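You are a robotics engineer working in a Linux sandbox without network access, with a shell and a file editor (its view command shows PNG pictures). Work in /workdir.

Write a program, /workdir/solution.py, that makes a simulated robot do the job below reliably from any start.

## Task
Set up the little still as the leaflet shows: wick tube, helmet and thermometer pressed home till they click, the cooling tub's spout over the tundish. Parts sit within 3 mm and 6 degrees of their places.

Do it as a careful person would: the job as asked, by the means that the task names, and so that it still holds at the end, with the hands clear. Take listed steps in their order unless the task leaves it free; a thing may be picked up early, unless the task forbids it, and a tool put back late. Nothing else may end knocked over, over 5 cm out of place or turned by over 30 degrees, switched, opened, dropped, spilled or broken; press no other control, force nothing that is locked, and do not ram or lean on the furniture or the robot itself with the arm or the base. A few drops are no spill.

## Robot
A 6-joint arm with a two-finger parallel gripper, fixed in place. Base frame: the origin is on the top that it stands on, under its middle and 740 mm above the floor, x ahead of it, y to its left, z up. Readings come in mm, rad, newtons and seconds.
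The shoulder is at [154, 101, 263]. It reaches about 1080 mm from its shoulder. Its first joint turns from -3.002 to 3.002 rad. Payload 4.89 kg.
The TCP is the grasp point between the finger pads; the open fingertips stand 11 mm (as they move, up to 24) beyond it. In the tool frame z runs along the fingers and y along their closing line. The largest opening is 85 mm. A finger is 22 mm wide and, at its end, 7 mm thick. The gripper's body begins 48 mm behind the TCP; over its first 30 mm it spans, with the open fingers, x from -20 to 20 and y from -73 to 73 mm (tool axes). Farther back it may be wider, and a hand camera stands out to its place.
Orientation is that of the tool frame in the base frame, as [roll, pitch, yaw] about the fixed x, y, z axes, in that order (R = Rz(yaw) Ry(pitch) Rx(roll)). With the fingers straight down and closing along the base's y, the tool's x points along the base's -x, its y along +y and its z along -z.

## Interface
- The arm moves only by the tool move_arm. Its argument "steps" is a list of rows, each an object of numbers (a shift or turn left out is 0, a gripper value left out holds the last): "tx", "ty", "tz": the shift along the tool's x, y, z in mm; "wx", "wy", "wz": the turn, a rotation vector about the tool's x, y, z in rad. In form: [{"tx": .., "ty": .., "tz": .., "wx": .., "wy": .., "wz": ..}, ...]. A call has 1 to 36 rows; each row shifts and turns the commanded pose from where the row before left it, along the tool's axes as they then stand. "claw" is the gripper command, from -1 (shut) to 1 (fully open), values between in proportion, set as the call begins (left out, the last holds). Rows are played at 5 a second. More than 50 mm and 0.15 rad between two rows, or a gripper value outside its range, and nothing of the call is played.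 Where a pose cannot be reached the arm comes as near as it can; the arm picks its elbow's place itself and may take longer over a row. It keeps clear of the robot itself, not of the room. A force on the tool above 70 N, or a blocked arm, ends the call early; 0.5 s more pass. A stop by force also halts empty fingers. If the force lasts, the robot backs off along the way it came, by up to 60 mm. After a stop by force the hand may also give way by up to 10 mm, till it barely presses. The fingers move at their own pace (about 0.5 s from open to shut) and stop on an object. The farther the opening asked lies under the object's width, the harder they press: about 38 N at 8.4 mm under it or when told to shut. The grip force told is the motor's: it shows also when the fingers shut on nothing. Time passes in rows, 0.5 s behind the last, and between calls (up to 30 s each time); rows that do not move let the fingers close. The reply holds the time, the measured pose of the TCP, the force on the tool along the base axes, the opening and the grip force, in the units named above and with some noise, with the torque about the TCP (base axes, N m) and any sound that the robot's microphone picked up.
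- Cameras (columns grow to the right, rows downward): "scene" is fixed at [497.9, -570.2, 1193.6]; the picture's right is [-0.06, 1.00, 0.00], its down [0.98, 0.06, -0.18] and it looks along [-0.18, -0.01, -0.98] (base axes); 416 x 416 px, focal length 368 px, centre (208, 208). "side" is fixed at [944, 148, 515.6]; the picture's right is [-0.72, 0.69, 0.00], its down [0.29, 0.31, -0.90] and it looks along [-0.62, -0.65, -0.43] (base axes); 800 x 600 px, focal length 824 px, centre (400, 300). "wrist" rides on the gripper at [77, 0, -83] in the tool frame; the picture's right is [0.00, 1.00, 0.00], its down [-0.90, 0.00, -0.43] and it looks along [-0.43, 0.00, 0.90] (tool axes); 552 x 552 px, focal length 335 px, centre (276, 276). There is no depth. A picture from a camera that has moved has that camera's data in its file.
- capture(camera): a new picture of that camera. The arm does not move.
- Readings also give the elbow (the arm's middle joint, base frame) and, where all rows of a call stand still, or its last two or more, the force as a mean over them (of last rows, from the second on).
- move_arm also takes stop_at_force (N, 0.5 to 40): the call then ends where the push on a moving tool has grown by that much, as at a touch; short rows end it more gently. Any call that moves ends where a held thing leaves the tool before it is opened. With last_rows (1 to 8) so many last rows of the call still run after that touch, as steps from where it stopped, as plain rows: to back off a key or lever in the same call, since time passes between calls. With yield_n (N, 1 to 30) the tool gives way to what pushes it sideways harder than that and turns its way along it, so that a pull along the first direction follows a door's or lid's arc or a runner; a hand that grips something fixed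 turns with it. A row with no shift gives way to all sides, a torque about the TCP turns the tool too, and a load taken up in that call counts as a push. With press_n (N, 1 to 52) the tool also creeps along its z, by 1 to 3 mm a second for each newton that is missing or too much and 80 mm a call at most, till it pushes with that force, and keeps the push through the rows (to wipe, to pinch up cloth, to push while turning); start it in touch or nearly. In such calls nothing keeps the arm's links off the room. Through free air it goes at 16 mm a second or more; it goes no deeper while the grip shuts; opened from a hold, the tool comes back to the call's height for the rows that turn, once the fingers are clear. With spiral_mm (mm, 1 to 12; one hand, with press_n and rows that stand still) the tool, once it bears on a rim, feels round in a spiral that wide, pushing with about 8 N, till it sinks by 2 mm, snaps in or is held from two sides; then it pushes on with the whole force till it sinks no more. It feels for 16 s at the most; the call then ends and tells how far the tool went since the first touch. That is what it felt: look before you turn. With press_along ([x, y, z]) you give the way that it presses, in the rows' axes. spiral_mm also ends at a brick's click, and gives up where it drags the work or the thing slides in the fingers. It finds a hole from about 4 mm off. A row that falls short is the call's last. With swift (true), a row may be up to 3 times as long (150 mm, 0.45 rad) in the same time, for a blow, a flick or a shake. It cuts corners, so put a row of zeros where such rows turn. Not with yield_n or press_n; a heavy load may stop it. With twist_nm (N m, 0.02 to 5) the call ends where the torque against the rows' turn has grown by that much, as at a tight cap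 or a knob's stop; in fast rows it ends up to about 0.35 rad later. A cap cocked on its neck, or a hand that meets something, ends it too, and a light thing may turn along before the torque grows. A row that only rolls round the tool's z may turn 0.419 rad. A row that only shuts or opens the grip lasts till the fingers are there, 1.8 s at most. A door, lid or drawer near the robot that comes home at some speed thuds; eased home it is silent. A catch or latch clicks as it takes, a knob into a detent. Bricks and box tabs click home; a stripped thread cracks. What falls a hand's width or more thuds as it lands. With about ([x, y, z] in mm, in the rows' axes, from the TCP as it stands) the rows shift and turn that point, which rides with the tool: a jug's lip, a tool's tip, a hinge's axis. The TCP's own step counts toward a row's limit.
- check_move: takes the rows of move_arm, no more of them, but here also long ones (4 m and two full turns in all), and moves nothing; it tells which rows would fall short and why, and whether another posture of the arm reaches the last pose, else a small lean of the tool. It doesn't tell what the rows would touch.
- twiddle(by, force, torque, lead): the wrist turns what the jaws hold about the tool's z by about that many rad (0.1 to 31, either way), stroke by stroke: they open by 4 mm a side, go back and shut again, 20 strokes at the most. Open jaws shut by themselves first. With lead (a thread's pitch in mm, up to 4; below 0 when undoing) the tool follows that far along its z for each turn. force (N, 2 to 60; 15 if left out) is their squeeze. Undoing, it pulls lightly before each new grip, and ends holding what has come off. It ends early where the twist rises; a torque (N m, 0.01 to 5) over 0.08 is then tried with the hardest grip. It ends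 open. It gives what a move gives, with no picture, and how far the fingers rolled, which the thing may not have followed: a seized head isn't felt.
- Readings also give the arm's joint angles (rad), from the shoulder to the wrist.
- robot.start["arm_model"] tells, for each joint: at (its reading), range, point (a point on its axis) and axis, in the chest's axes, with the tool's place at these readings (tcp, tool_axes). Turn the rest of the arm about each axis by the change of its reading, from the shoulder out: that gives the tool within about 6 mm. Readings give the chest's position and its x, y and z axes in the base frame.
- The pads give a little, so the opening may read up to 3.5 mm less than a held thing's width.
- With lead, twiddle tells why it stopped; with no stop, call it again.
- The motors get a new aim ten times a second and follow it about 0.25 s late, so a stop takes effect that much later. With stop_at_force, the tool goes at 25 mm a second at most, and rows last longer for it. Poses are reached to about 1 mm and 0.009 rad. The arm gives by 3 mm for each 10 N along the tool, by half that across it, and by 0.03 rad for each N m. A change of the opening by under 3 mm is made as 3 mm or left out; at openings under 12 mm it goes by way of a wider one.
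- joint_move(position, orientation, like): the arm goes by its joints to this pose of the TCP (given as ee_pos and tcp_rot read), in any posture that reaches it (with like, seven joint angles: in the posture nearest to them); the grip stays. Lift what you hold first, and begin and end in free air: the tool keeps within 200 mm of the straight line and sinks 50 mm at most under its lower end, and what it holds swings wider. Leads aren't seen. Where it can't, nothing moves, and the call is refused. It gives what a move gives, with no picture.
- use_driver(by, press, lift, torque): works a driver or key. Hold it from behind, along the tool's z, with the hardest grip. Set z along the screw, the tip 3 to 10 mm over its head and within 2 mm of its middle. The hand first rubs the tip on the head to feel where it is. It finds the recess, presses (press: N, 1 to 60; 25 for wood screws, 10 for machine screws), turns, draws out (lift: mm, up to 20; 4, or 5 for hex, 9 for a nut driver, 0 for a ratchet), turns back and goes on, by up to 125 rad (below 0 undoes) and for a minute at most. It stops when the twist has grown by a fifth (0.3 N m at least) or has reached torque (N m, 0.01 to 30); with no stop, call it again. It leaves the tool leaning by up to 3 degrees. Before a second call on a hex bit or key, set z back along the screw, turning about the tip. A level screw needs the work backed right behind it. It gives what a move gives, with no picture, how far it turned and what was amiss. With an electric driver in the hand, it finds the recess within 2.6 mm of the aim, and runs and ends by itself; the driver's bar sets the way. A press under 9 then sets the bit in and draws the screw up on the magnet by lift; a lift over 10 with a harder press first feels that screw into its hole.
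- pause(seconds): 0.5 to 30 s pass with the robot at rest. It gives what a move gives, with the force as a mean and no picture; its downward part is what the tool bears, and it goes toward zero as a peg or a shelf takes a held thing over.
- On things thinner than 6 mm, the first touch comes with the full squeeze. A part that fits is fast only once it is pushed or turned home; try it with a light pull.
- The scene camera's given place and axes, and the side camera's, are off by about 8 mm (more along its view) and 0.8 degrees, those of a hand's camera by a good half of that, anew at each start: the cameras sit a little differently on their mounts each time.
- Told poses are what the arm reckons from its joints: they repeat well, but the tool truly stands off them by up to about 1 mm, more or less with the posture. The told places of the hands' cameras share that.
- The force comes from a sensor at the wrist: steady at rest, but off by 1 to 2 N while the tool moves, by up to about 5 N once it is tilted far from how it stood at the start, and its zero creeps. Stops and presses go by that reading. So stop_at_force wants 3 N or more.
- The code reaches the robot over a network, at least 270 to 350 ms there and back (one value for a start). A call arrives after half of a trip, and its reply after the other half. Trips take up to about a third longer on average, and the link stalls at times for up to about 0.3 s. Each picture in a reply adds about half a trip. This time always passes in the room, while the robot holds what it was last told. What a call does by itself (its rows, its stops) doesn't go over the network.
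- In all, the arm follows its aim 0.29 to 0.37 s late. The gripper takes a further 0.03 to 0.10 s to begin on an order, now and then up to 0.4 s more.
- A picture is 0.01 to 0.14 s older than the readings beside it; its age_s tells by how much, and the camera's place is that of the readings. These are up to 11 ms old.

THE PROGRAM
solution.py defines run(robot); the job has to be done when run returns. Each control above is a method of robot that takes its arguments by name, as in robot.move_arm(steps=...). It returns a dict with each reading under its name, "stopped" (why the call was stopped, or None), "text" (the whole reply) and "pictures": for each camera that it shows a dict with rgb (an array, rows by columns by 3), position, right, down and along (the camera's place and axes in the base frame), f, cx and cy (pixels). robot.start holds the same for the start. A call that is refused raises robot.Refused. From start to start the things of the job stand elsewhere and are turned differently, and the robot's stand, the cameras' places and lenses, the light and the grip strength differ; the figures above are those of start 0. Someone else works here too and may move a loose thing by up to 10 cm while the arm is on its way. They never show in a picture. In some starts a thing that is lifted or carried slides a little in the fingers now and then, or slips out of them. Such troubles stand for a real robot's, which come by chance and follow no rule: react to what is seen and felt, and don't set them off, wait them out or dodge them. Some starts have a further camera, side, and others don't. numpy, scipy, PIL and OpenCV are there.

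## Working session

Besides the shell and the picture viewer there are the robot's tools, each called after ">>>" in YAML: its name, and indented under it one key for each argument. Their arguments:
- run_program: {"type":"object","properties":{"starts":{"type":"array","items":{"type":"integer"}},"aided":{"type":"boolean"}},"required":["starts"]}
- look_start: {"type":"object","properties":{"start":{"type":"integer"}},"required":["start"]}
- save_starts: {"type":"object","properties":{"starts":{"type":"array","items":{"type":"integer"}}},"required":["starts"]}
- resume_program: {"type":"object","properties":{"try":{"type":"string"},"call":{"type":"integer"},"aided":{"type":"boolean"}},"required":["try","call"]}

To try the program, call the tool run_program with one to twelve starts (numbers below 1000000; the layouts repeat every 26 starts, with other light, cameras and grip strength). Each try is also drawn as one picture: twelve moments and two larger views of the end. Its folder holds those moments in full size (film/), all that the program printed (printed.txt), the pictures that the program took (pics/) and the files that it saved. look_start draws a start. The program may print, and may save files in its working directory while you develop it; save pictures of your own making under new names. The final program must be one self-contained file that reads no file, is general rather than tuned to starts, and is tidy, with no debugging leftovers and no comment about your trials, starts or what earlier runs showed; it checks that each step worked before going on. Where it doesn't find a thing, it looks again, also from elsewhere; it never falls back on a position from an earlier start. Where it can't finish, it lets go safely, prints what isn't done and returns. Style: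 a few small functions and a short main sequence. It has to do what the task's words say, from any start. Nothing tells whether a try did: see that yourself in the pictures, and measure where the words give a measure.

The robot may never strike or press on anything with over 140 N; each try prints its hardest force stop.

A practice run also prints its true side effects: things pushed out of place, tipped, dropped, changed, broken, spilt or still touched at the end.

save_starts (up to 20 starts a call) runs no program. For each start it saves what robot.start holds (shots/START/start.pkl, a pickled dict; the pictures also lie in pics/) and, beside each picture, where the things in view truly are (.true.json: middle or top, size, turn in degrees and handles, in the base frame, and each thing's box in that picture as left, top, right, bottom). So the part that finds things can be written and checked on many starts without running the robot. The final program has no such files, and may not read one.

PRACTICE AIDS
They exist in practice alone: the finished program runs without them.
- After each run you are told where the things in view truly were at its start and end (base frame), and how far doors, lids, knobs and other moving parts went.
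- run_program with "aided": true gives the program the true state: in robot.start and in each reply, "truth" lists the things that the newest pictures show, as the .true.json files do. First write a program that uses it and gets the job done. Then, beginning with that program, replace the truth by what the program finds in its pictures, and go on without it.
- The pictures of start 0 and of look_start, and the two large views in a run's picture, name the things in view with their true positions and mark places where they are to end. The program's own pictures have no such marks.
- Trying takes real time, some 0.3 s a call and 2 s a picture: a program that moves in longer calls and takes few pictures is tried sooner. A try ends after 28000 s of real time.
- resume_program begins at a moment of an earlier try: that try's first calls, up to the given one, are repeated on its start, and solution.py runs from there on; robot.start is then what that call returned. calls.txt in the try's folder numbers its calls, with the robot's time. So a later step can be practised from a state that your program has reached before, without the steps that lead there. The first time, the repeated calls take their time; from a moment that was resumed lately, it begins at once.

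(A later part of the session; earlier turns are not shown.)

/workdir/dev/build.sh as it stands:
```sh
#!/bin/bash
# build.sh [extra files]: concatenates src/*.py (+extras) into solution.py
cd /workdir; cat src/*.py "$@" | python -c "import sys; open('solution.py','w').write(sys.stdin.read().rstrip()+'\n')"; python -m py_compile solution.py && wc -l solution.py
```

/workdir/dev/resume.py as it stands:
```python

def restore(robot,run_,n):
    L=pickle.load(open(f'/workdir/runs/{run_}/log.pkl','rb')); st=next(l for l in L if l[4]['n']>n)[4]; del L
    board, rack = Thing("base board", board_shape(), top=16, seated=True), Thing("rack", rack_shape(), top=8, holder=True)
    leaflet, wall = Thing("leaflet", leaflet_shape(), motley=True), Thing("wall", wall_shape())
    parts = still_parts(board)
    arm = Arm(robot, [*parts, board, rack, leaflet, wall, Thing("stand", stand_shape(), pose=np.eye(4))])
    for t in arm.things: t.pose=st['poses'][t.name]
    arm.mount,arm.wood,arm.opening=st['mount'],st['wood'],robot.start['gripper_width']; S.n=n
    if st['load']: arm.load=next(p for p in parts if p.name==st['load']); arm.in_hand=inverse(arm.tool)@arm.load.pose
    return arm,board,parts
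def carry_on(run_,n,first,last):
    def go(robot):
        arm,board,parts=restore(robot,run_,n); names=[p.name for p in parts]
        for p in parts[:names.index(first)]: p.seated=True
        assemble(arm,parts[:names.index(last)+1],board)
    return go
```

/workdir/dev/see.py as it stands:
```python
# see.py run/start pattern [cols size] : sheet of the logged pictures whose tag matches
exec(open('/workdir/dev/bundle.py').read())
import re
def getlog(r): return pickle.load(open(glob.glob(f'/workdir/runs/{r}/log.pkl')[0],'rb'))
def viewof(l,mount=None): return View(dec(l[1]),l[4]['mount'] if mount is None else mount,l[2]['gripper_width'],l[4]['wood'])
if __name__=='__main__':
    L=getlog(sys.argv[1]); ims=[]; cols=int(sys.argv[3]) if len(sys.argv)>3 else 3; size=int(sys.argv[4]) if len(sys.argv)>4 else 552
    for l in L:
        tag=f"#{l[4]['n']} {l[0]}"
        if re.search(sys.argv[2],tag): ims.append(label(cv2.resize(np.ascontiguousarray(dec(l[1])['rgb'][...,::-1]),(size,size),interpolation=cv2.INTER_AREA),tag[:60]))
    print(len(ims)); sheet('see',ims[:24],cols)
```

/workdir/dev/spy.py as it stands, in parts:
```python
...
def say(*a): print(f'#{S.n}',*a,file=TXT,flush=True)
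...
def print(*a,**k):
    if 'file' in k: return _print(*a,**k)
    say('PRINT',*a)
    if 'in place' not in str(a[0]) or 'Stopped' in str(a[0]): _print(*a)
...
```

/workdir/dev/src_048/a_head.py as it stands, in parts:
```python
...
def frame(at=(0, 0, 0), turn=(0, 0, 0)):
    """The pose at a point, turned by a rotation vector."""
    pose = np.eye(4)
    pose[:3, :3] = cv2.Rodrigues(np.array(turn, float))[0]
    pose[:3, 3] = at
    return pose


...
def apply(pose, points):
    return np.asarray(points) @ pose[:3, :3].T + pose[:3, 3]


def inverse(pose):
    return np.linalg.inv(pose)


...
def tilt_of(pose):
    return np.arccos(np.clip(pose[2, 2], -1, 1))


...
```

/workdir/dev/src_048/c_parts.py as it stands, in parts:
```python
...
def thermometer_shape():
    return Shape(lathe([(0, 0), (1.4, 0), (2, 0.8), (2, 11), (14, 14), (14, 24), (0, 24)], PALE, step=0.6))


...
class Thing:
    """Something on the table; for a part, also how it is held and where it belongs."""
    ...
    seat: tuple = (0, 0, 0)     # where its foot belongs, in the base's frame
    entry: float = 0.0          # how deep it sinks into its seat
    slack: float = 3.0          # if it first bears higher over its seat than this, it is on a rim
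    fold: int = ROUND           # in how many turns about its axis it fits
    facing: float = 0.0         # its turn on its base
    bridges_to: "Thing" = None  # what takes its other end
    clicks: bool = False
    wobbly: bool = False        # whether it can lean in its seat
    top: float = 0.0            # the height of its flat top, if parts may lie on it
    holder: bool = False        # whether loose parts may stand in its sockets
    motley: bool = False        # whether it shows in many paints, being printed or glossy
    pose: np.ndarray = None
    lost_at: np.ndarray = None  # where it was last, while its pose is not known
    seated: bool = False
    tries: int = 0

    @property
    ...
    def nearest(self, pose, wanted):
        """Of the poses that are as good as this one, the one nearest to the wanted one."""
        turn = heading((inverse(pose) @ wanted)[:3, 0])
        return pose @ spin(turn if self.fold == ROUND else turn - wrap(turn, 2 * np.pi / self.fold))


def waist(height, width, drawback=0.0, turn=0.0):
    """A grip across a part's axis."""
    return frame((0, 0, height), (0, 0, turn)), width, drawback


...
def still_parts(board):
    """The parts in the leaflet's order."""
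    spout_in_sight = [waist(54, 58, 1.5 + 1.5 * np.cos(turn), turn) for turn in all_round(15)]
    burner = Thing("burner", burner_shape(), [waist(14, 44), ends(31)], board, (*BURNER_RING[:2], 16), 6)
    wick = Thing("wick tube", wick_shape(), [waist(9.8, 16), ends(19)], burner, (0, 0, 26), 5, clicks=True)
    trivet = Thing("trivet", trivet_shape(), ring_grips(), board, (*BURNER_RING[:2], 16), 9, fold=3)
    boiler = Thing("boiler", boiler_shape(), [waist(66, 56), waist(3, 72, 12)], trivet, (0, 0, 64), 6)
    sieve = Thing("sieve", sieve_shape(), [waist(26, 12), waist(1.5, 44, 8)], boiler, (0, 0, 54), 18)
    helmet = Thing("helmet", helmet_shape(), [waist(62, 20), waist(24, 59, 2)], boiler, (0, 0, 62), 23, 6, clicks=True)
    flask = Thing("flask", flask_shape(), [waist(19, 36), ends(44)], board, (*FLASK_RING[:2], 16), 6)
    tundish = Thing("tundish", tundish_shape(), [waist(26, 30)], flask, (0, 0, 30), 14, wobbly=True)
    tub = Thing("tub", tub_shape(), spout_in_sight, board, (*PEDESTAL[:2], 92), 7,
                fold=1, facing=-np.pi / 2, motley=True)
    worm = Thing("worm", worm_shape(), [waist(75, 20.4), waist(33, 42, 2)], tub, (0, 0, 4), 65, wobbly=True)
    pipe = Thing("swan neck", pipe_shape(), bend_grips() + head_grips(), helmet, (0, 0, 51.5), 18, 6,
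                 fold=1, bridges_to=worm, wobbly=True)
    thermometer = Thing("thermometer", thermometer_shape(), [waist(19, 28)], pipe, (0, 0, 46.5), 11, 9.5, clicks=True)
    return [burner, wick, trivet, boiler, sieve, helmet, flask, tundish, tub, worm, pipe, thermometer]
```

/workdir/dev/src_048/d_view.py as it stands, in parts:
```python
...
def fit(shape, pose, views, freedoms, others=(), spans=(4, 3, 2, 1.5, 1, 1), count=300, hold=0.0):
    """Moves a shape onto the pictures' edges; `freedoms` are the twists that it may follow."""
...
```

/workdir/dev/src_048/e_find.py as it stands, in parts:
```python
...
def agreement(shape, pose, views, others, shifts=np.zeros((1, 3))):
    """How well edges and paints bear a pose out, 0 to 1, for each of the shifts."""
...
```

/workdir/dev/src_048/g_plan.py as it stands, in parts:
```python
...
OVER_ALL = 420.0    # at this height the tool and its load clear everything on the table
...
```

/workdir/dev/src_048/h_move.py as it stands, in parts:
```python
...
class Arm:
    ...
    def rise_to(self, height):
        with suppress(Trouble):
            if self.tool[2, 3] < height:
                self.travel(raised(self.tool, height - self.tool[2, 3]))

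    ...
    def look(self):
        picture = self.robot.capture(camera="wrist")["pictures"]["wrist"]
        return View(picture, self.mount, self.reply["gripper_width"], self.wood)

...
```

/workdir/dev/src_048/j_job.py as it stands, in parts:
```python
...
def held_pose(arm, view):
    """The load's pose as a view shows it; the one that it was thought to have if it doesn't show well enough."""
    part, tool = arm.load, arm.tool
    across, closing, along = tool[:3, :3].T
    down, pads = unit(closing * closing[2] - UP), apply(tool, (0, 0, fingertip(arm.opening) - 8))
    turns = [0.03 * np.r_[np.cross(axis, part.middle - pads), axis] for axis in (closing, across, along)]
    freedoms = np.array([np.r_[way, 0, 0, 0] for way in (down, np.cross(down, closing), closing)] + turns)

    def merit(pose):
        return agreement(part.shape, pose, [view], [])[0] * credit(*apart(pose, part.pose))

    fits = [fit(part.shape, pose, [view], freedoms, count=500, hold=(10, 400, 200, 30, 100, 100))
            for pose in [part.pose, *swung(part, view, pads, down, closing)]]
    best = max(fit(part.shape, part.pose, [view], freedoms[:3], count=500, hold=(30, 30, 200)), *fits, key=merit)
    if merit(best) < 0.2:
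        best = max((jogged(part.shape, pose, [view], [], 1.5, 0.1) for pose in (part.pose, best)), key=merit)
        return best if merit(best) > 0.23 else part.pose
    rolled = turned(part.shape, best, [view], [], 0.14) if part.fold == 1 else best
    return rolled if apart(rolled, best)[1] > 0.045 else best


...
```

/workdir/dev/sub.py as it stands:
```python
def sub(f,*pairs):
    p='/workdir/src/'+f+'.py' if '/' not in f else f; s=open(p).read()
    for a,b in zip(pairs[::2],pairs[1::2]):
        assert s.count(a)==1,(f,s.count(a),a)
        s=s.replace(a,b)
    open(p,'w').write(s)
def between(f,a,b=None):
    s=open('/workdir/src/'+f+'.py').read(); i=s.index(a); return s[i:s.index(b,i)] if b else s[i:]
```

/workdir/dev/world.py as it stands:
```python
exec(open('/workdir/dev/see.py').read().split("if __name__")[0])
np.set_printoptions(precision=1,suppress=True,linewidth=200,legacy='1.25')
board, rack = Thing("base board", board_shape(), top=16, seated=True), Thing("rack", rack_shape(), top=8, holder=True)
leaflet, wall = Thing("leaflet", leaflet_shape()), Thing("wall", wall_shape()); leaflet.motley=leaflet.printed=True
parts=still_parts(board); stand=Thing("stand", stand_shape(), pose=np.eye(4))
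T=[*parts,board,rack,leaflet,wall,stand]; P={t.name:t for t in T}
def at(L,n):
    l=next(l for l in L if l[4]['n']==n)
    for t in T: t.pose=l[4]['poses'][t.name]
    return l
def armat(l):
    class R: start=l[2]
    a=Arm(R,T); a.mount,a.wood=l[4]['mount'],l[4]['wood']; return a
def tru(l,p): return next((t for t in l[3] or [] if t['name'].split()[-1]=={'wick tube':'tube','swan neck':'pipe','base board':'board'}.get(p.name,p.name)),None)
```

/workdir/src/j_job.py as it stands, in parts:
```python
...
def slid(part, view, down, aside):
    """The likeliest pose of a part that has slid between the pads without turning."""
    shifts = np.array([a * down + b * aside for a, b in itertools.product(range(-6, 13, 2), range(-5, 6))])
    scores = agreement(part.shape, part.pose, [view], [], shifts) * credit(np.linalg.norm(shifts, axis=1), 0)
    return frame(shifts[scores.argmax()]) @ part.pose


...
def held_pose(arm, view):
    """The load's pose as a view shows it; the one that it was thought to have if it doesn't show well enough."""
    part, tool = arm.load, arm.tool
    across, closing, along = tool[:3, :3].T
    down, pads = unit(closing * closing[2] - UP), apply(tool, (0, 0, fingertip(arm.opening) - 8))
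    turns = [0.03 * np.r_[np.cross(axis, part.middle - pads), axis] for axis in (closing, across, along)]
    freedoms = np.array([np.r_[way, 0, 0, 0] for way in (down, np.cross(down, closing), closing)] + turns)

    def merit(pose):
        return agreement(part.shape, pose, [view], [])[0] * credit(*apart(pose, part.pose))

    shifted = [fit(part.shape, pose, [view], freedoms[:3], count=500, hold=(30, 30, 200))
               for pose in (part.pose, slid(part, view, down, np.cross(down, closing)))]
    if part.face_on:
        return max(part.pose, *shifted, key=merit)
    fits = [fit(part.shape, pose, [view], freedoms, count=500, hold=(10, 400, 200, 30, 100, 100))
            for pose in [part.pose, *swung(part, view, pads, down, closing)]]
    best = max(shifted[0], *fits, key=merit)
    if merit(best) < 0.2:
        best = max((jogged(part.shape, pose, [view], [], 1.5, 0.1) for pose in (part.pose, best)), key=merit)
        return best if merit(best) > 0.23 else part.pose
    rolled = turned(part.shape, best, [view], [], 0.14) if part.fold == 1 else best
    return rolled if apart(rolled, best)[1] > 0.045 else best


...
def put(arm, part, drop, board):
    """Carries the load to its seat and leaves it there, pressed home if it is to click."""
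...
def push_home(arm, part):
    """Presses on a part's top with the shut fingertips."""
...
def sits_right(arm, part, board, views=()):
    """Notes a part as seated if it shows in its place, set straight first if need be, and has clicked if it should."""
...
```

```bash
cd /workdir && export OMP_NUM_THREADS=1 OPENBLAS_NUM_THREADS=1; python - <<'E'
exec(open('dev/sub.py').read())
sub('j_job',
'''    shifted = [fit(part.shape, pose, [view], freedoms[:3], count=500, hold=(30, 30, 200))
               for pose in (part.pose, slid(part, view, down, np.cross(down, closing)))]
    if part.face_on:
        return max(part.pose, *shifted, key=merit)
''','''    if part.face_on:
        fits = [fit(part.shape, pose, [view], freedoms[:3], count=500, hold=(30, 30, 200))
                for pose in (part.pose, slid(part, view, down, np.cross(down, closing)))]
        return max(part.pose, *fits, key=merit)
''',
'''    best = max(shifted[0], *fits, key=merit)
''','''    best = max(fit(part.shape, part.pose, [view], freedoms[:3], count=500, hold=(30, 30, 200)), *fits, key=merit)
''')
sub('c_parts','''    top: float = 0.0            # the height of its flat top''','''    face_on: bool = False       # whether it shows only its face when it is held, which does not tell its tilt
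    top: float = 0.0            # the height of its flat top''',
'''    thermometer = Thing("thermometer", thermometer_shape(), [waist(19, 28)], pipe, (0, 0, 46.5), 11, 9.5, clicks=True)
''','''    thermometer = Thing("thermometer", thermometer_shape(), [waist(19, 28)], pipe, (0, 0, 46.5), 11, 9.5,
                        clicks=True, face_on=True)
''')
E
cat dev/bundle.py | head -30; cat > /tmp/hp.py <<'E'
exec(open('/workdir/dev/world.py').read())
import os
runs=sorted(os.path.basename(os.path.dirname(f)) for f in glob.glob('/workdir/runs/0[34]*_start*/log.pkl') if os.path.basename(os.path.dirname(f))[:3] in ('039','040','042','044','048'))
runs=runs[int(sys.argv[1])::2]
p=P['thermometer']
for r in runs:
    L=getlog(r)
    for l in L:
        if l[0].startswith(('thermometer:aim','thermometer:carry')) and l[4]['load']:
            at(L,l[4]['n']); a=armat(l); a.opening=l[2]['gripper_width']; a.load=p; v=viewof(l); t=tru(l,p)
            if t is None: continue
            out=[]
            for fo in (False,True):
                if not fo and 'carry' in l[0] and agreement(p.shape,p.pose,[v],[])[0]>0.3: out.append('-'); continue
                p.face_on=fo; q=held_pose(a,v)
                out.append(f"{agreement(p.shape,q,[v],[])[0]:.2f} {apply(q,p.shape.middle)-t['centre']} tilt {np.degrees(tilt_of(q)):.0f}/{t['tilt']}")
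            print(r,l[4]['n'],l[0].split(':')[1][:5],f"{agreement(p.shape,p.pose,[v],[])[0]:.2f} {p.middle-t['centre']}",'|',out[0],'|',out[1],flush=True)
E
(timeout 500 python /tmp/hp.py 0 > /tmp/hp0.txt 2>&1 &  timeout 500 python /tmp/hp.py 1 > /tmp/hp1.txt 2>&1; wait); cat /tmp/hp0.txt /tmp/hp1.txt | sort | grep -v "| - |" | sed -E 's/ +/ /g' | cut -c1-170
```

```text
exec(open('/workdir/dev/lib.py').read())
from scipy.spatial import cKDTree
import inspect
def defaults(f): return {k:p.default for k,p in inspect.signature(f).parameters.items()}
def tune(make,par,obs,free,spans=(2,1.5,1,1),mounts=False,count=1200,prior=0.5):
    """obs: list of [pose, views, freedoms]; poses (and mounts) refitted jointly"""
    par=dict(par); n=len(free)
    for span in spans:
        jit={k:v+1e-2*np.sin(i*7.1+1) for i,(k,v) in enumerate(par.items())}
        sh=make(**jit); alt=[]
        for k in free:
            s2=make(**{**jit,k:jit[k]+1e-4}); alt.append((s2.at,None if len(s2.at)==len(sh.at) else cKDTree(s2.at)))
        own=cKDTree(sh.at)
        H=np.eye(n)*prior; g=np.zeros(n); res=[]; back=[]
        for o in obs:
            Js=[];Rs=[];Ws=[]; about=apply(o[0],sh.middle)
            for v in o[1]:
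                pts,nrm=v.outline(sh,o[0],o[3] if len(o)>3 and isinstance(o[3],list) else (),count)
                if len(pts)<20: continue
                tg,w=edge_targets(v,pts,nrm,span); u=v.project(pts); r=np.sum((u-tg)*nrm,1); loc=apply(inverse(o[0]),pts)
                J=[]; i0=own.query(loc)[1]
                for at,tr in alt:
                    if tr is None: q=at[i0]
                    else: d,i=tr.query(loc); q=at[i]
                    q=np.where((np.linalg.norm(q-loc,axis=1)<1e-2)[:,None],q,loc)
                    J.append(np.sum((v.project(apply(o[0],q))-u)*nrm,1)/1e-4)
                for tw in o[2]: J.append(np.sum((v.project(apply(nudged(np.eye(4),tw*1e-3,about),pts))-u)*nrm,1)/1e-3)
                if mounts:
                    for e in np.eye(6)*1e-3: J.append(np.sum((v.pixels(apply(inverse(v.pose@frame(e[:3],e[3:]/300)),pts))-u)*nrm,1)/1e-3)
                Js.append(np.array(J).T);Rs.append(r);Ws.append(w/(1+(r/(span/2))**2))
039_start181 661 aim<h 0.80 [-0.9 -0.1 -0.5] | 0.82 [-0.9 0.1 -0.4] tilt 1/1 | 0.82 [-0.9 0.1 -0.4] tilt 1/1
039_start182 539 aim<h 0.60 [-1. 1.4 -0.2] | 0.68 [-1. 1.2 -0.2] tilt 1/1 | 0.68 [-1. 1.2 -0.2] tilt 1/1
039_start183 543 aim<h 0.39 [-2.5 0.9 0.4] | 0.48 [-2.3 0.8 0. ] tilt 0/1 | 0.48 [-2.3 0.8 0. ] tilt 0/1
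039_start184 515 aim<h 0.71 [-0.1 0.8 0.1] | 0.75 [-0.1 0.8 0.1] tilt 1/1 | 0.72 [-0.1 0.8 0.1] tilt 0/1
039_start185 570 aim<h 0.44 [0.2 1.2 0.6] | 0.71 [0.1 0.8 0.2] tilt 1/1 | 0.71 [0.1 0.8 0.2] tilt 1/1
039_start186 579 carry 0.12 [ 0.6 -1.2 -1.1] | 0.62 [ 1.1 -0.5 -0.6] tilt 35/34 | 0.65 [ 1.3 -0.3 -1. ] tilt 35/34
039_start186 581 carry 0.17 [ 0.1 -1.5 -0.5] | 0.72 [ 0.3 -1.5 0.7] tilt 19/18 | 0.70 [ 1. -0.7 -0.4] tilt 19/18
039_start186 583 carry 0.07 [-0.4 -1.2 -1.2] | 0.69 [-0.3 -1.2 0.3] tilt 3/3 | 0.65 [-1.2 -1.8 0.8] tilt 4/3
039_start186 589 aim<h 0.68 [ 0.7 -1. 0.7] | 0.72 [ 0.7 -0.9 0.9] tilt 1/2 | 0.68 [ 0.7 -1. 0.7] tilt 0/2
039_start187 543 aim<h 0.58 [ 0.7 -0.2 -0. ] | 0.61 [ 0.6 -0.1 0. ] tilt 1/1 | 0.61 [ 0.6 -0.1 0. ] tilt 1/1
039_start189 630 aim<h 0.55 [ 0.2 -1.4 0. ] | 0.59 [ 0.2 -1.2 0.1] tilt 0/0 | 0.59 [ 0.2 -1.2 0.1] tilt 0/0
039_start190 589 aim<h 0.78 [-0.4 -0.1 1. ] | 0.84 [-0.7 0. 0.9] tilt 0/1 | 0.84 [-0.7 0. 0.9] tilt 0/1
040_start188 556 aim<h 0.33 [ 1.4 -0.1 -0.6] | 0.41 [ 1.5 0.2 -0.4] tilt 1/0 | 0.41 [ 1.5 0.2 -0.4] tilt 1/0
040_start191 698 aim<h 0.63 [ 1.7 1.8 -0.1] | 0.67 [1.7 1.9 0.1] tilt 0/0 | 0.64 [1.6 1.8 0.1] tilt 0/0
040_start192 606 aim<h 0.54 [-0. -0.9 -0.5] | 0.60 [-0. -1.1 -0.3] tilt 1/0 | 0.60 [-0. -1.1 -0.3] tilt 1/0
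040_start193 566 aim<h 0.56 [0.2 0.9 0. ] | 0.68 [-0.1 1. -0. ] tilt 0/1 | 0.68 [-0.1 1. -0. ] tilt 0/1
040_start194 598 aim<h 0.43 [ 0.5 0.5 -0.6] | 0.47 [ 0.7 0.7 -0.4] tilt 1/1 | 0.47 [ 0.7 0.7 -0.4] tilt 1/1
040_start195 862 aim<h 0.37 [-0.9 1.2 0.1] | 0.41 [-1. 1.2 0.2] tilt 0/1 | 0.41 [-1. 1.2 0.2] tilt 0/1
040_start196 663 carry 0.26 [-1.2 -0.2 -0.2] | 0.74 [-0.4 -0.8 -0.1] tilt 1/1 | 0.74 [-0.4 -0.8 -0.1] tilt 1/1
040_start196 667 carry 0.24 [-1. 0.6 -0.2] | 0.73 [-0.5 -0.2 -0.1] tilt 0/1 | 0.73 [-0.5 -0.2 -0.1] tilt 0/1
040_start196 671 aim<h 0.35 [-0.4 0.5 0.4] | 0.71 [ 0.1 -0.2 0.5] tilt 0/1 | 0.71 [ 0.1 -0.2 0.5] tilt 0/1
040_start197 537 aim<h 0.72 [ 1. -0. -0.1] | 0.75 [1. 0. 0.1] tilt 1/1 | 0.73 [ 1. -0. 0.] tilt 0/1
040_start198 520 aim<h 0.41 [-0.3 0.3 0.1] | 0.41 [-0.3 0.2 0.1] tilt 0/0 | 0.41 [-0.3 0.3 0.1] tilt 0/0
040_start199 642 aim<h 0.31 [ 0.3 -0.5 0. ] | 0.57 [ 0.3 -0.9 0.4] tilt 1/1 | 0.57 [ 0.3 -0.9 0.4] tilt 1/1
040_start200 531 aim<h 0.72 [-0.8 -0.4 0.5] | 0.75 [-0.9 -0.4 0.4] tilt 1/1 | 0.75 [-0.9 -0.4 0.4] tilt 1/1
040_start201 532 aim<h 0.62 [-0.6 1.4 0. ] | 0.72 [-0.6 1.1 0.1] tilt 0/1 | 0.72 [-0.6 1.1 0.1] tilt 0/1
042_start2000 573 aim<h 0.59 [-1.4 0.5 -0.7] | 0.72 [-1.1 0.8 -0.6] tilt 0/0 | 0.72 [-1.1 0.8 -0.6] tilt 0/0
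042_start2002 526 aim<h 0.45 [ 0.8 -1. -0.6] | 0.76 [ 0.7 -0.9 0.3] tilt 1/1 | 0.74 [ 1. -0.7 -0.2] tilt 1/1
042_start2003 665 aim<h 0.70 [0.5 0.2 0.2] | 0.79 [ 0.5 -0.1 0.2] tilt 0/1 | 0.79 [ 0.5 -0.1 0.2] tilt 0/1
042_start2004 524 aim<h 0.57 [-0.7 -1.3 -0.3] | 0.59 [-0.8 -1.5 -0.4] tilt 0/0 | 0.59 [-0.8 -1.5 -0.4] tilt 0/0
042_start2005 733 aim<h 0.58 [ 0.6 -0.3 0. ] | 0.68 [ 0.7 -0.1 0.2] tilt 0/0 | 0.68 [ 0.7 -0.1 0.2] tilt 0/0
042_start2006 572 aim<h 0.48 [-0.4 0.9 2.8] | 0.57 [-0. 0.4 2.8] tilt 0/1 | 0.66 [0.2 0.1 0.8] tilt 0/1
042_start2007 560 aim<h 0.50 [ 0.3 -0. -0.5] | 0.58 [ 0.1 -0.3 -0.5] tilt 0/0 | 0.58 [ 0.1 -0.3 -0.5] tilt 0/0
042_start2008 535 aim<h 0.32 [-0.3 0.4 -0.6] | 0.42 [-0.1 0.6 -0.4] tilt 0/0 | 0.42 [-0.1 0.6 -0.4] tilt 0/0
042_start2009 536 carry 0.00 [-1. 0.5 3.1] | 0.62 [-1.1 0.5 -0.6] tilt 0/1 | 0.64 [ 1. -0. 1.] tilt 1/1
042_start2009 538 carry 0.02 [-1.1 0.2 3.1] | 0.50 [-1.2 0.3 -0.8] tilt 0/1 | 0.52 [ 0.7 -0.3 1.2] tilt 1/1
042_start2009 540 aim<h 0.01 [-0.3 -0.1 2.9] | 0.51 [-0.4 -0. -1.1] tilt 0/1 | 0.51 [ 1.5 -0.6 0.9] tilt 1/1
042_start2010 603 aim<h 0.56 [-0.4 0.3 -0.1] | 0.64 [-0. 0.2 -0. ] tilt 1/2 | 0.64 [-0. 0.2 -0. ] tilt 1/2
042_start2011 638 aim<h 0.66 [-0.4 0.2 0.2] | 0.67 [-0.4 0.1 0.3] tilt 1/0 | 0.67 [-0.4 0.1 0.3] tilt 1/0
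044_start3000 631 carry 0.17 [-0.7 0.1 0.3] | 0.62 [-0.5 -0.7 0.5] tilt 0/0 | 0.62 [-0.5 -0.9 0.2] tilt 0/0
044_start3000 633 carry 0.25 [-0.6 -0.1 -0.6] | 0.57 [-0.6 -0.7 -0.3] tilt 0/1 | 0.57 [-0.6 -0.7 -0.3] tilt 0/1
044_start3000 635 aim<h 0.40 [-0.4 -0.3 0.4] | 0.56 [-0.4 -0.7 0.6] tilt 0/0 | 0.56 [-0.4 -0.7 0.6] tilt 0/0
044_start3001 517 aim<h 0.49 [ 0.9 0. -0.3] | 0.75 [ 1. 0.5 -0.3] tilt 0/0 | 0.75 [ 1. 0.5 -0.3] tilt 0/0
044_start3002 528 aim<h 0.48 [-0.4 0.9 -0.6] | 0.49 [-0.5 0.8 -0.6] tilt 0/0 | 0.49 [-0.5 0.8 -0.6] tilt 0/0
044_start3003 552 aim<h 0.65 [ 0. -0.2 -0. ] | 0.85 [-0.1 -0.6 0. ] tilt 0/0 | 0.85 [-0.1 -0.6 0. ] tilt 0/0
044_start3004 612 aim<h 0.42 [0.4 1.1 0.4] | 0.44 [0.3 0.9 0.3] tilt 0/1 | 0.54 [ 0.1 -0.1 -3.7] tilt 0/1
044_start3005 583 carry 0.28 [-0.6 0.2 0.9] | 0.65 [ 0.1 -0.1 0.3] tilt 1/0 | 0.65 [ 0.4 -0.3 0.7] tilt 1/0
044_start3005 586 aim<h 0.31 [-0.5 -0.3 0.5] | 0.53 [ 0.2 -0.6 -0.1] tilt 1/0 | 0.53 [ 0.2 -0.6 -0.1] tilt 1/0
044_start3006 538 aim<h 0.54 [ 0. -0.3 0.4] | 0.65 [ 0.3 -0.1 0.6] tilt 0/0 | 0.65 [ 0.3 -0.1 0.6] tilt 0/0
044_start3007 590 aim<h 0.57 [ 0.7 -0.8 -0.1] | 0.61 [ 0.7 -0.6 -0.1] tilt 1/1 | 0.61 [ 0.7 -0.6 -0.1] tilt 1/1
044_start3008 543 aim<h 0.63 [-0.1 0.8 0.2] | 0.71 [0. 1. 0.4] tilt 0/1 | 0.71 [0. 1. 0.4] tilt 0/1
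044_start3013 546 carry 0.27 [ 0.2 -0.5 0.1] | 0.38 [ 0.5 -0.5 0.3] tilt 136/136 | 0.42 [ 2.1 1.1 -1.3] tilt 136/136
044_start3013 548 carry 0.19 [ 0.3 -0.8 -0.2] | 0.26 [ 0.1 -0.6 -0.2] tilt 114/114 | 0.26 [ 0.1 -0.6 -0.2] tilt 114/114
044_start3013 550 carry 0.14 [-0.4 -0.1 -0.2] | 0.33 [-0.7 0.3 -0.1] tilt 99/99 | 0.36 [-0.8 0.6 -0.3] tilt 99/99
044_start3013 552 carry 0.10 [ 0.1 -0.8 -1.1] | 0.32 [-0.3 -0.2 -0.9] tilt 97/97 | 0.34 [-0.4 0.1 -1.1] tilt 97/97
044_start3013 554 carry 0.06 [ 0.1 -1.1 -0.5] | 0.27 [-0.3 -0.5 -0.3] tilt 97/97 | 0.30 [-0.4 -0.2 -0.5] tilt 97/97
044_start3013 586 carry 0.25 [ 0.7 -0.5 -0.9] | 0.52 [ 0.5 -0. -1.1] tilt 64/63 | 0.52 [ 0.5 -0. -1.1] tilt 64/63
044_start3013 588 carry 0.07 [-0. -0.1 -0.8] | 0.44 [-0. 0.7 -0.5] tilt 35/34 | 0.52 [ 0.2 1.7 -2.8] tilt 35/34
044_start3013 590 carry 0.07 [ 0.5 -0.5 -0.6] | 0.53 [ 0.6 0.4 -0.1] tilt 20/19 | 0.62 [ 1.3 2.2 -2.7] tilt 20/19
044_start3013 592 carry 0.01 [ 0.1 -0.1 -0.7] | 0.69 [ 0.2 -0.1 1.3] tilt 1/1 | 0.68 [ 0.2 -0.1 1.4] tilt 1/1
044_start3013 594 aim<h 0.05 [-0. -0.2 -0.6] | 0.59 [ 0. -0.2 1. ] tilt 0/1 | 0.60 [-0. -0.4 1.3] tilt 0/1
044_start3020 553 aim<h 0.54 [-0. 1. -0.2] | 0.65 [ 0.3 0.7 -0.2] tilt 1/1 | 0.65 [ 0.3 0.7 -0.2] tilt 1/1
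044_start3024 593 aim<h 0.53 [-0.2 -0.3 1. ] | 0.53 [-0.2 -0.3 0.9] tilt 1/1 | 0.53 [-0.2 -0.3 1. ] tilt 1/1
048_start1002 546 aim<h 0.52 [-0.2 0.1 0.3] | 0.54 [-0.2 0. 0.4] tilt 1/1 | 0.53 [-0.2 -0.3 0.3] tilt 0/1
048_start1021 615 aim<h 0.37 [-1. -0.6 0.5] | 0.46 [-0.8 -0.6 0.2] tilt 0/0 | 0.46 [-0.8 -0.6 0.2] tilt 0/0
048_start4002 554 carry 0.03 [-3.2 -1.9 1. ] | 0.83 [2.3 0. 1.1] tilt 22/4 | 0.76 [-0.5 -0.9 0.9] tilt 5/4
048_start4002 563 aim<h 0.41 [ 3.1 -0.7 -0.6] | 0.78 [ 2.4 -0.7 -0.7] tilt 0/18 | 0.78 [ 2.4 -0.7 -0.7] tilt 0/18
048_start4007 568 aim<h 0.38 [-2. 0. 0.2] | 0.63 [-1.5 -0.3 0. ] tilt 0/0 | 0.64 [-1.2 -0.5 0.4] tilt 0/0
048_start5000 601 carry 0.27 [ 2. -1. -1.2] | 0.42 [ 1.4 -1. -1. ] tilt 5/3 | 0.42 [ 1.4 -1. -1. ] tilt 5/3
048_start5000 605 aim<h 0.18 [ 2.9 -0. -1.1] | 0.37 [ 0.8 -0.6 -3.5] tilt 11/3 | 0.56 [ 1. -0.7 -0.9] tilt 1/3
048_start5000 607 carry 0.19 [-0.1 -0.4 -3.8] | 0.29 [ 0.2 -0.4 -2. ] tilt 1/8 | 0.32 [ 1.1 -0.1 -3.6] tilt 0/8
048_start5000 608 aim<h 0.19 [-0.1 -0.4 -3.8] | 0.30 [ 1.2 -0.2 -2.6] tilt 5/8 | 0.31 [ 1.1 -0.1 -3.6] tilt 0/8
048_start5001 570 aim<h 0.59 [-0.7 0.4 0.7] | 0.71 [-0.6 0.6 0.9] tilt 0/0 | 0.71 [-0.6 0.6 0.9] tilt 0/0
048_start5002 669 aim<h 0.63 [-0.3 1. -0.4] | 0.65 [-0.3 0.8 -0.3] tilt 0/0 | 0.65 [-0.3 0.8 -0.3] tilt 0/0
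048_start5003 548 aim<h 0.43 [ 0.2 0.3 -1.2] | 0.83 [ 0.7 1.2 -1. ] tilt 0/1 | 0.85 [ 0.7 1.3 -1. ] tilt 0/1
048_start5004 527 aim<h 0.38 [-0.2 0.4 -0.1] | 0.40 [-0.2 0.4 -0.1] tilt 0/0 | 0.39 [-0.4 0.4 0. ] tilt 0/0
048_start5005 675 aim<h 0.61 [-0.4 -0.1 0.3] | 0.66 [-0.6 -0.1 0.3] tilt 1/1 | 0.66 [-0.6 -0.1 0.3] tilt 1/1
048_start5006 591 carry 0.28 [ 0.2 1.6 -0.1] | 0.36 [ 0.3 1.4 -0.2] tilt 0/1 | 0.41 [ 0.6 0.6 -2.2] tilt 0/1
048_start5006 597 aim<h 0.28 [ 0.4 0.9 -0.2] | 0.47 [ 0.5 0.3 -0.1] tilt 0/0 | 0.56 [ 0.5 0.1 -0.1] tilt 0/0
048_start5007 540 aim<h 0.69 [-0.7 -0.1 0.4] | 0.78 [-0.7 -0.2 0.2] tilt 1/0 | 0.74 [-0.8 -0.3 0.4] tilt 0/0
```

```bash
cd /workdir && export OMP_NUM_THREADS=1 OPENBLAS_NUM_THREADS=1; tail -22 dev/spy.py | cut -c1-220; cat > dev/x5003.py <<'E'
OFF=(0,0)
def _run(robot):
    global aim
    arm,board,parts=restore(robot,'048_start5003',546)
    for p in parts[:-1]: p.seated=True
    part=parts[-1]; S.cur=part; say('== thermometer',arm.opening,arm.load)
    plain=aim
    def aim(*a): return frame((*OFF,0))@plain(*a)
    drop=part.nearest(part.home,part.pose)@inverse(arm.in_hand)
    put(arm,part,drop,board)
    if not arm.clicked: push_home(arm,part)
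    say('sits',sits_right(arm,part,board,[arm.look()]))
    say('pipe',sits_right(arm,parts[-2],board))
    arm.rise_to(OVER_ALL)
E
python dev/lint.py <(cat src/*.py) | grep -v "unused local"; rm -rf dev/src_049; cp -r src dev/src_049; dev/build.sh dev/spy.py dev/resume.py dev/x5003.py; sed -n '540,550p' runs/048_start5003/calls.txt
```

```text
hook('in_dispute',lambda r,b,*a:[p.name for p in r] or None)
hook('misfit',lambda r,b,arm,p,*a:f"{p.name} {r[0]:.2f} score {agreement(p.shape,p.pose,r[1],arm.others(p))[0]:.2f} crown {apply(p.pose-p.nearest(p.home,p.pose),p.crown)} {terr(p)}")
for _n in ('push_home','set_down','let_go','recheck','straighten','push_free'): hook(_n,lambda *a:'')
hook('put',lambda *a:None)
for _n in ('study','find_in_seat','find_nearby'): hook(_n,lambda r,b,arm,p,*a:f"{p.name} {terr(p)}")
hook('search',lambda r,b,arm,p,*a:f"{p.name} {terr(p)}" if b else None,lambda arm,p,*a:p.pose is None)
hook('find_anywhere',lambda *a:'')
hook('lose_moved',lambda r,b,arm,*a:f"LOST {[p.name for p in arm.missing]}" if r else None)
hook('seat',lambda r,b,arm,p,drop,*a:f"{r} {(arm.tool-drop)[:3,3]} F {arm.force-b}",lambda arm,*a:arm.force)
hook('jogged',lambda r,b,sh,po,v,o,*a:f"{agreement(sh,po,v,o)[0]:.2f} -> {agreement(sh,r,v,o)[0]:.2f} tilt {np.degrees(tilt_of(po)):.0f} -> {np.degrees(tilt_of(r)):.0f} at {apply(r,sh.middle)}")
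_run=run; _print=print
def print(*a,**k):
    if 'file' in k: return _print(*a,**k)
    say('PRINT',*a)
    if 'in place' not in str(a[0]) or 'Stopped' in str(a[0]): _print(*a)
def run(robot):
    global S
    S=Spy(robot)
    try: _run(S)
    except Quit: pass
    except Exception as e: say(traceback.format_exc()); _print('CRASH',repr(e))
    finally: pickle.dump(LOG,open('log.pkl','wb')); pickle.dump({t.name:t.pose for t in S.arm.things},open('poses.pkl','wb')); say('END',S.last['time'],time.process_time())
undefined set()
unused set()
unused attrs set() set()
lines >120: 0 max 120
long functions [('planner', 29), ('low_way', 25), ('held_pose', 23)]
2447 solution.py
540 1233.3 s move_arm
541 1250.0 s move_arm
542 1250.3 s capture
543 1259.9 s move_arm
544 1260.2 s capture
545 1267.8 s move_arm
546 1268.0 s capture
547 1269.8 s move_arm
548 1270.2 s capture
549 1272.1 s move_arm
550 1273.5 s move_arm
```

>>> resume_program:
  try: "048_start5003"
  call: 546
  aided: true

```text
start 5003: the program ran to its end; ended at 1378 s after 43 calls; force stops 0; side effects: lt thermometer is still touched; picture: runs/049_start5003/film.png
truly, at the start (base frame, mm): spirit burner middle [491.0, -363.0, 16.0], turned 132.0 degrees; iron trivet middle [257.0, -673.0, 35.0], turned 152.0 degrees; copper boiler middle [413.0, -694.0, 36.0], turned 110.0 degrees; mash sieve middle [439.0, -582.0, 16.0], turned -69.0 degrees; sample flask middle [480.0, -250.0, 22.0], turned -67.0 degrees; enamel tundish middle [127.0, -401.0, 16.0], turned 69.0 degrees; cooling tub middle [409.0, -143.0, 34.0], turned 68.0 degrees; copper worm middle [419.0, -15.0, 42.0], turned 20.0 degrees; swan neck pipe middle [230.0, -100.0, 53.0], turned 90.0 degrees; brass wick tube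 middle [382.0, -219.0, 10.0], turned -103.0 degrees; copper helmet middle [475.0, -807.0, 35.0], turned 172.0 degrees; still thermometer middle [408.0, -421.0, 12.0], turned -104.0 degrees
truly, at the end (base frame, mm): spirit burner middle [291.0, -479.0, 32.0], turned 117.0 degrees; iron trivet middle [290.0, -479.0, 51.0], turned -150.0 degrees; copper boiler middle [291.0, -479.0, 116.0], turned 109.0 degrees; mash sieve middle [292.0, -478.0, 149.0], turned -69.0 degrees; sample flask middle [350.0, -318.0, 38.0], turned -80.0 degrees; enamel tundish middle [350.0, -318.0, 62.0], turned 175.0 degrees; cooling tub middle [306.0, -319.0, 126.0], turned 90.0 degrees; copper worm middle [289.0, -319.0, 138.0], turned -25.0 degrees; swan neck pipe middle [291.0, -400.0, 206.0], turned 91.0 degrees; brass wick tube middle [291.0, -479.0, 52.0], turned -87.0 degrees; copper helmet middle [291.0, -479.0, 177.0], turned 161.0 degrees; still thermometer middle [290.0, -475.0, 280.0], turned -43.0 degrees; leaflet middle [41.0, -658.0, 133.0], turned 87.0 degrees
CRASH Trouble('it does not go into its seat')
```

```bash
cd /workdir; cut -c1-220 runs/049_start5003/trace.txt | head -50; export OMP_NUM_THREADS=1; python dev/see.py 049_start5003 '.' 3 552
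```

```text
#546 == thermometer 27.6 Thing(name='thermometer', shape=<<run_path>.Shape object at 0x7fa454285c50>, grips=[(array([[ 1.,  0.,  0.,  0.],
       [ 0.,  1.,  0.,  0.],
       [ 0.,  0.,  1., 19.],
       [ 0.,  0.,  0.,  1.]]), 28, 0.0)], base=Thing(name='swan neck', shape=<<run_path>.Shape object at 0x7fa454285850>, grips=[(array([[ 0. ,  0. ,  1. , 62. ],
       [ 0. ,  1. ,  0. ,  0. ],
       [-1. ,  0. ,  0. , 42.2],
       [ 0. ,  0. ,  0. ,  1. ]]), 8.8, 0), (array([[ 0. ,  0. ,  1. , 62. ],
       [ 0. , -1. , -0. ,  0. ],
       [ 1. ,  0. , -0. , 42.2],
       [ 0. ,  0. ,  0. ,  1. ]]), 8.8, 0), (array([[-0. , -0. , -1. , 62. ],
       [ 0. , -1. ,  0. ,  0. ],
       [-1. ,  0. ,  0. , 42.2],
       [ 0. ,  0. ,  0. ,  1. ]]), 8.8, 0), (array([[-0. ,  0. , -1. , 62. ],
       [-0. ,  1. ,  0. ,  0. ],
       [ 1. ,  0. , -0. , 42.2],
       [ 0. ,  0. ,  0. ,  1. ]]), 8.8, 0), (array([[ 0.1,  0. ,  1. , 44. ],
       [ 0. ,  1. ,  0. ,  0. ],
       [-1. ,  0. ,  0.1, 41.5],
       [ 0. ,  0. ,  0. ,  1. ]]), 8.8, 0.3), (array([[ 0. , -0.1,  1. , 44. ],
       [ 1. ,  0. , -0. ,  0. ],
       [-0. ,  1. ,  0.1, 41.5],
       [ 0. ,  0. ,  0. ,  1. ]]), 8.8, 0.3), (array([[-0.1, -0. ,  1. , 44. ],
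       [ 0. , -1. , -0. ,  0. ],
       [ 1. ,  0. ,  0.1, 41.5],
       [ 0. ,  0. ,  0. ,  1. ]]), 8.8, 0.3), (array([[ 0. ,  0.1,  1. , 44. ],
       [-1. , -0. ,  0. ,  0. ],
       [ 0. , -1. ,  0.1, 41.5],
       [ 0. ,  0. ,  0. ,  1. ]]), 8.8, 0.3), (array([[ 0.1, -0. , -1. , 44. ],
       [ 0. , -1. ,  0. ,  0. ],
       [-1. , -0. , -0.1, 41.5],
       [ 0. ,  0. ,  0. ,  1. ]]), 8.8, 0.3), (array([[-0. , -0.1, -1. , 44. ],
       [-1. , -0. ,  0. ,  0. ],
       [-0. ,  1. , -0.1, 41.5],
       [ 0. ,  0. ,  0. ,  1. ]]), 8.8, 0.3), (array([[-0.1,  0. , -1. , 44. ],
       [-0. ,  1. ,  0. ,  0. ],
       [ 1. ,  0. , -0.1, 41.5],
       [ 0. ,  0. ,  0. ,  1. ]]), 8.8, 0.3), (array([[ 0. ,  0.1, -1. , 44. ],
       [ 1. ,  0. ,  0. ,  0. ],
       [ 0. , -1. , -0.1, 41.5],
       [ 0. ,  0. ,  0. ,  1. ]]), 8.8, 0.3), (array([[-0.2,  0. ,  1. , 80. ],
       [ 0. ,  1. ,  0. ,  0. ],
       [-1. ,  0. , -0.2, 38.3],
       [ 0. ,  0. ,  0. ,  1. ]]), 8.8, 0.5), (array([[ 0. ,  0.2,  1. , 80. ],
       [ 1. ,  0. , -0. ,  0. ],
       [-0. ,  1. , -0.2, 38.3],
       [ 0. ,  0. ,  0. ,  1. ]]), 8.8, 0.5), (array([[ 0.2,  0. ,  1. , 80. ],
       [ 0. , -1. , -0. ,  0. ],
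       [ 1. ,  0. , -0.2, 38.3],
       [ 0. ,  0. ,  0. ,  1. ]]), 8.8, 0.5), (array([[ 0. , -0.2,  1. , 80. ],
       [-1. , -0. ,  0. ,  0. ],
6
```

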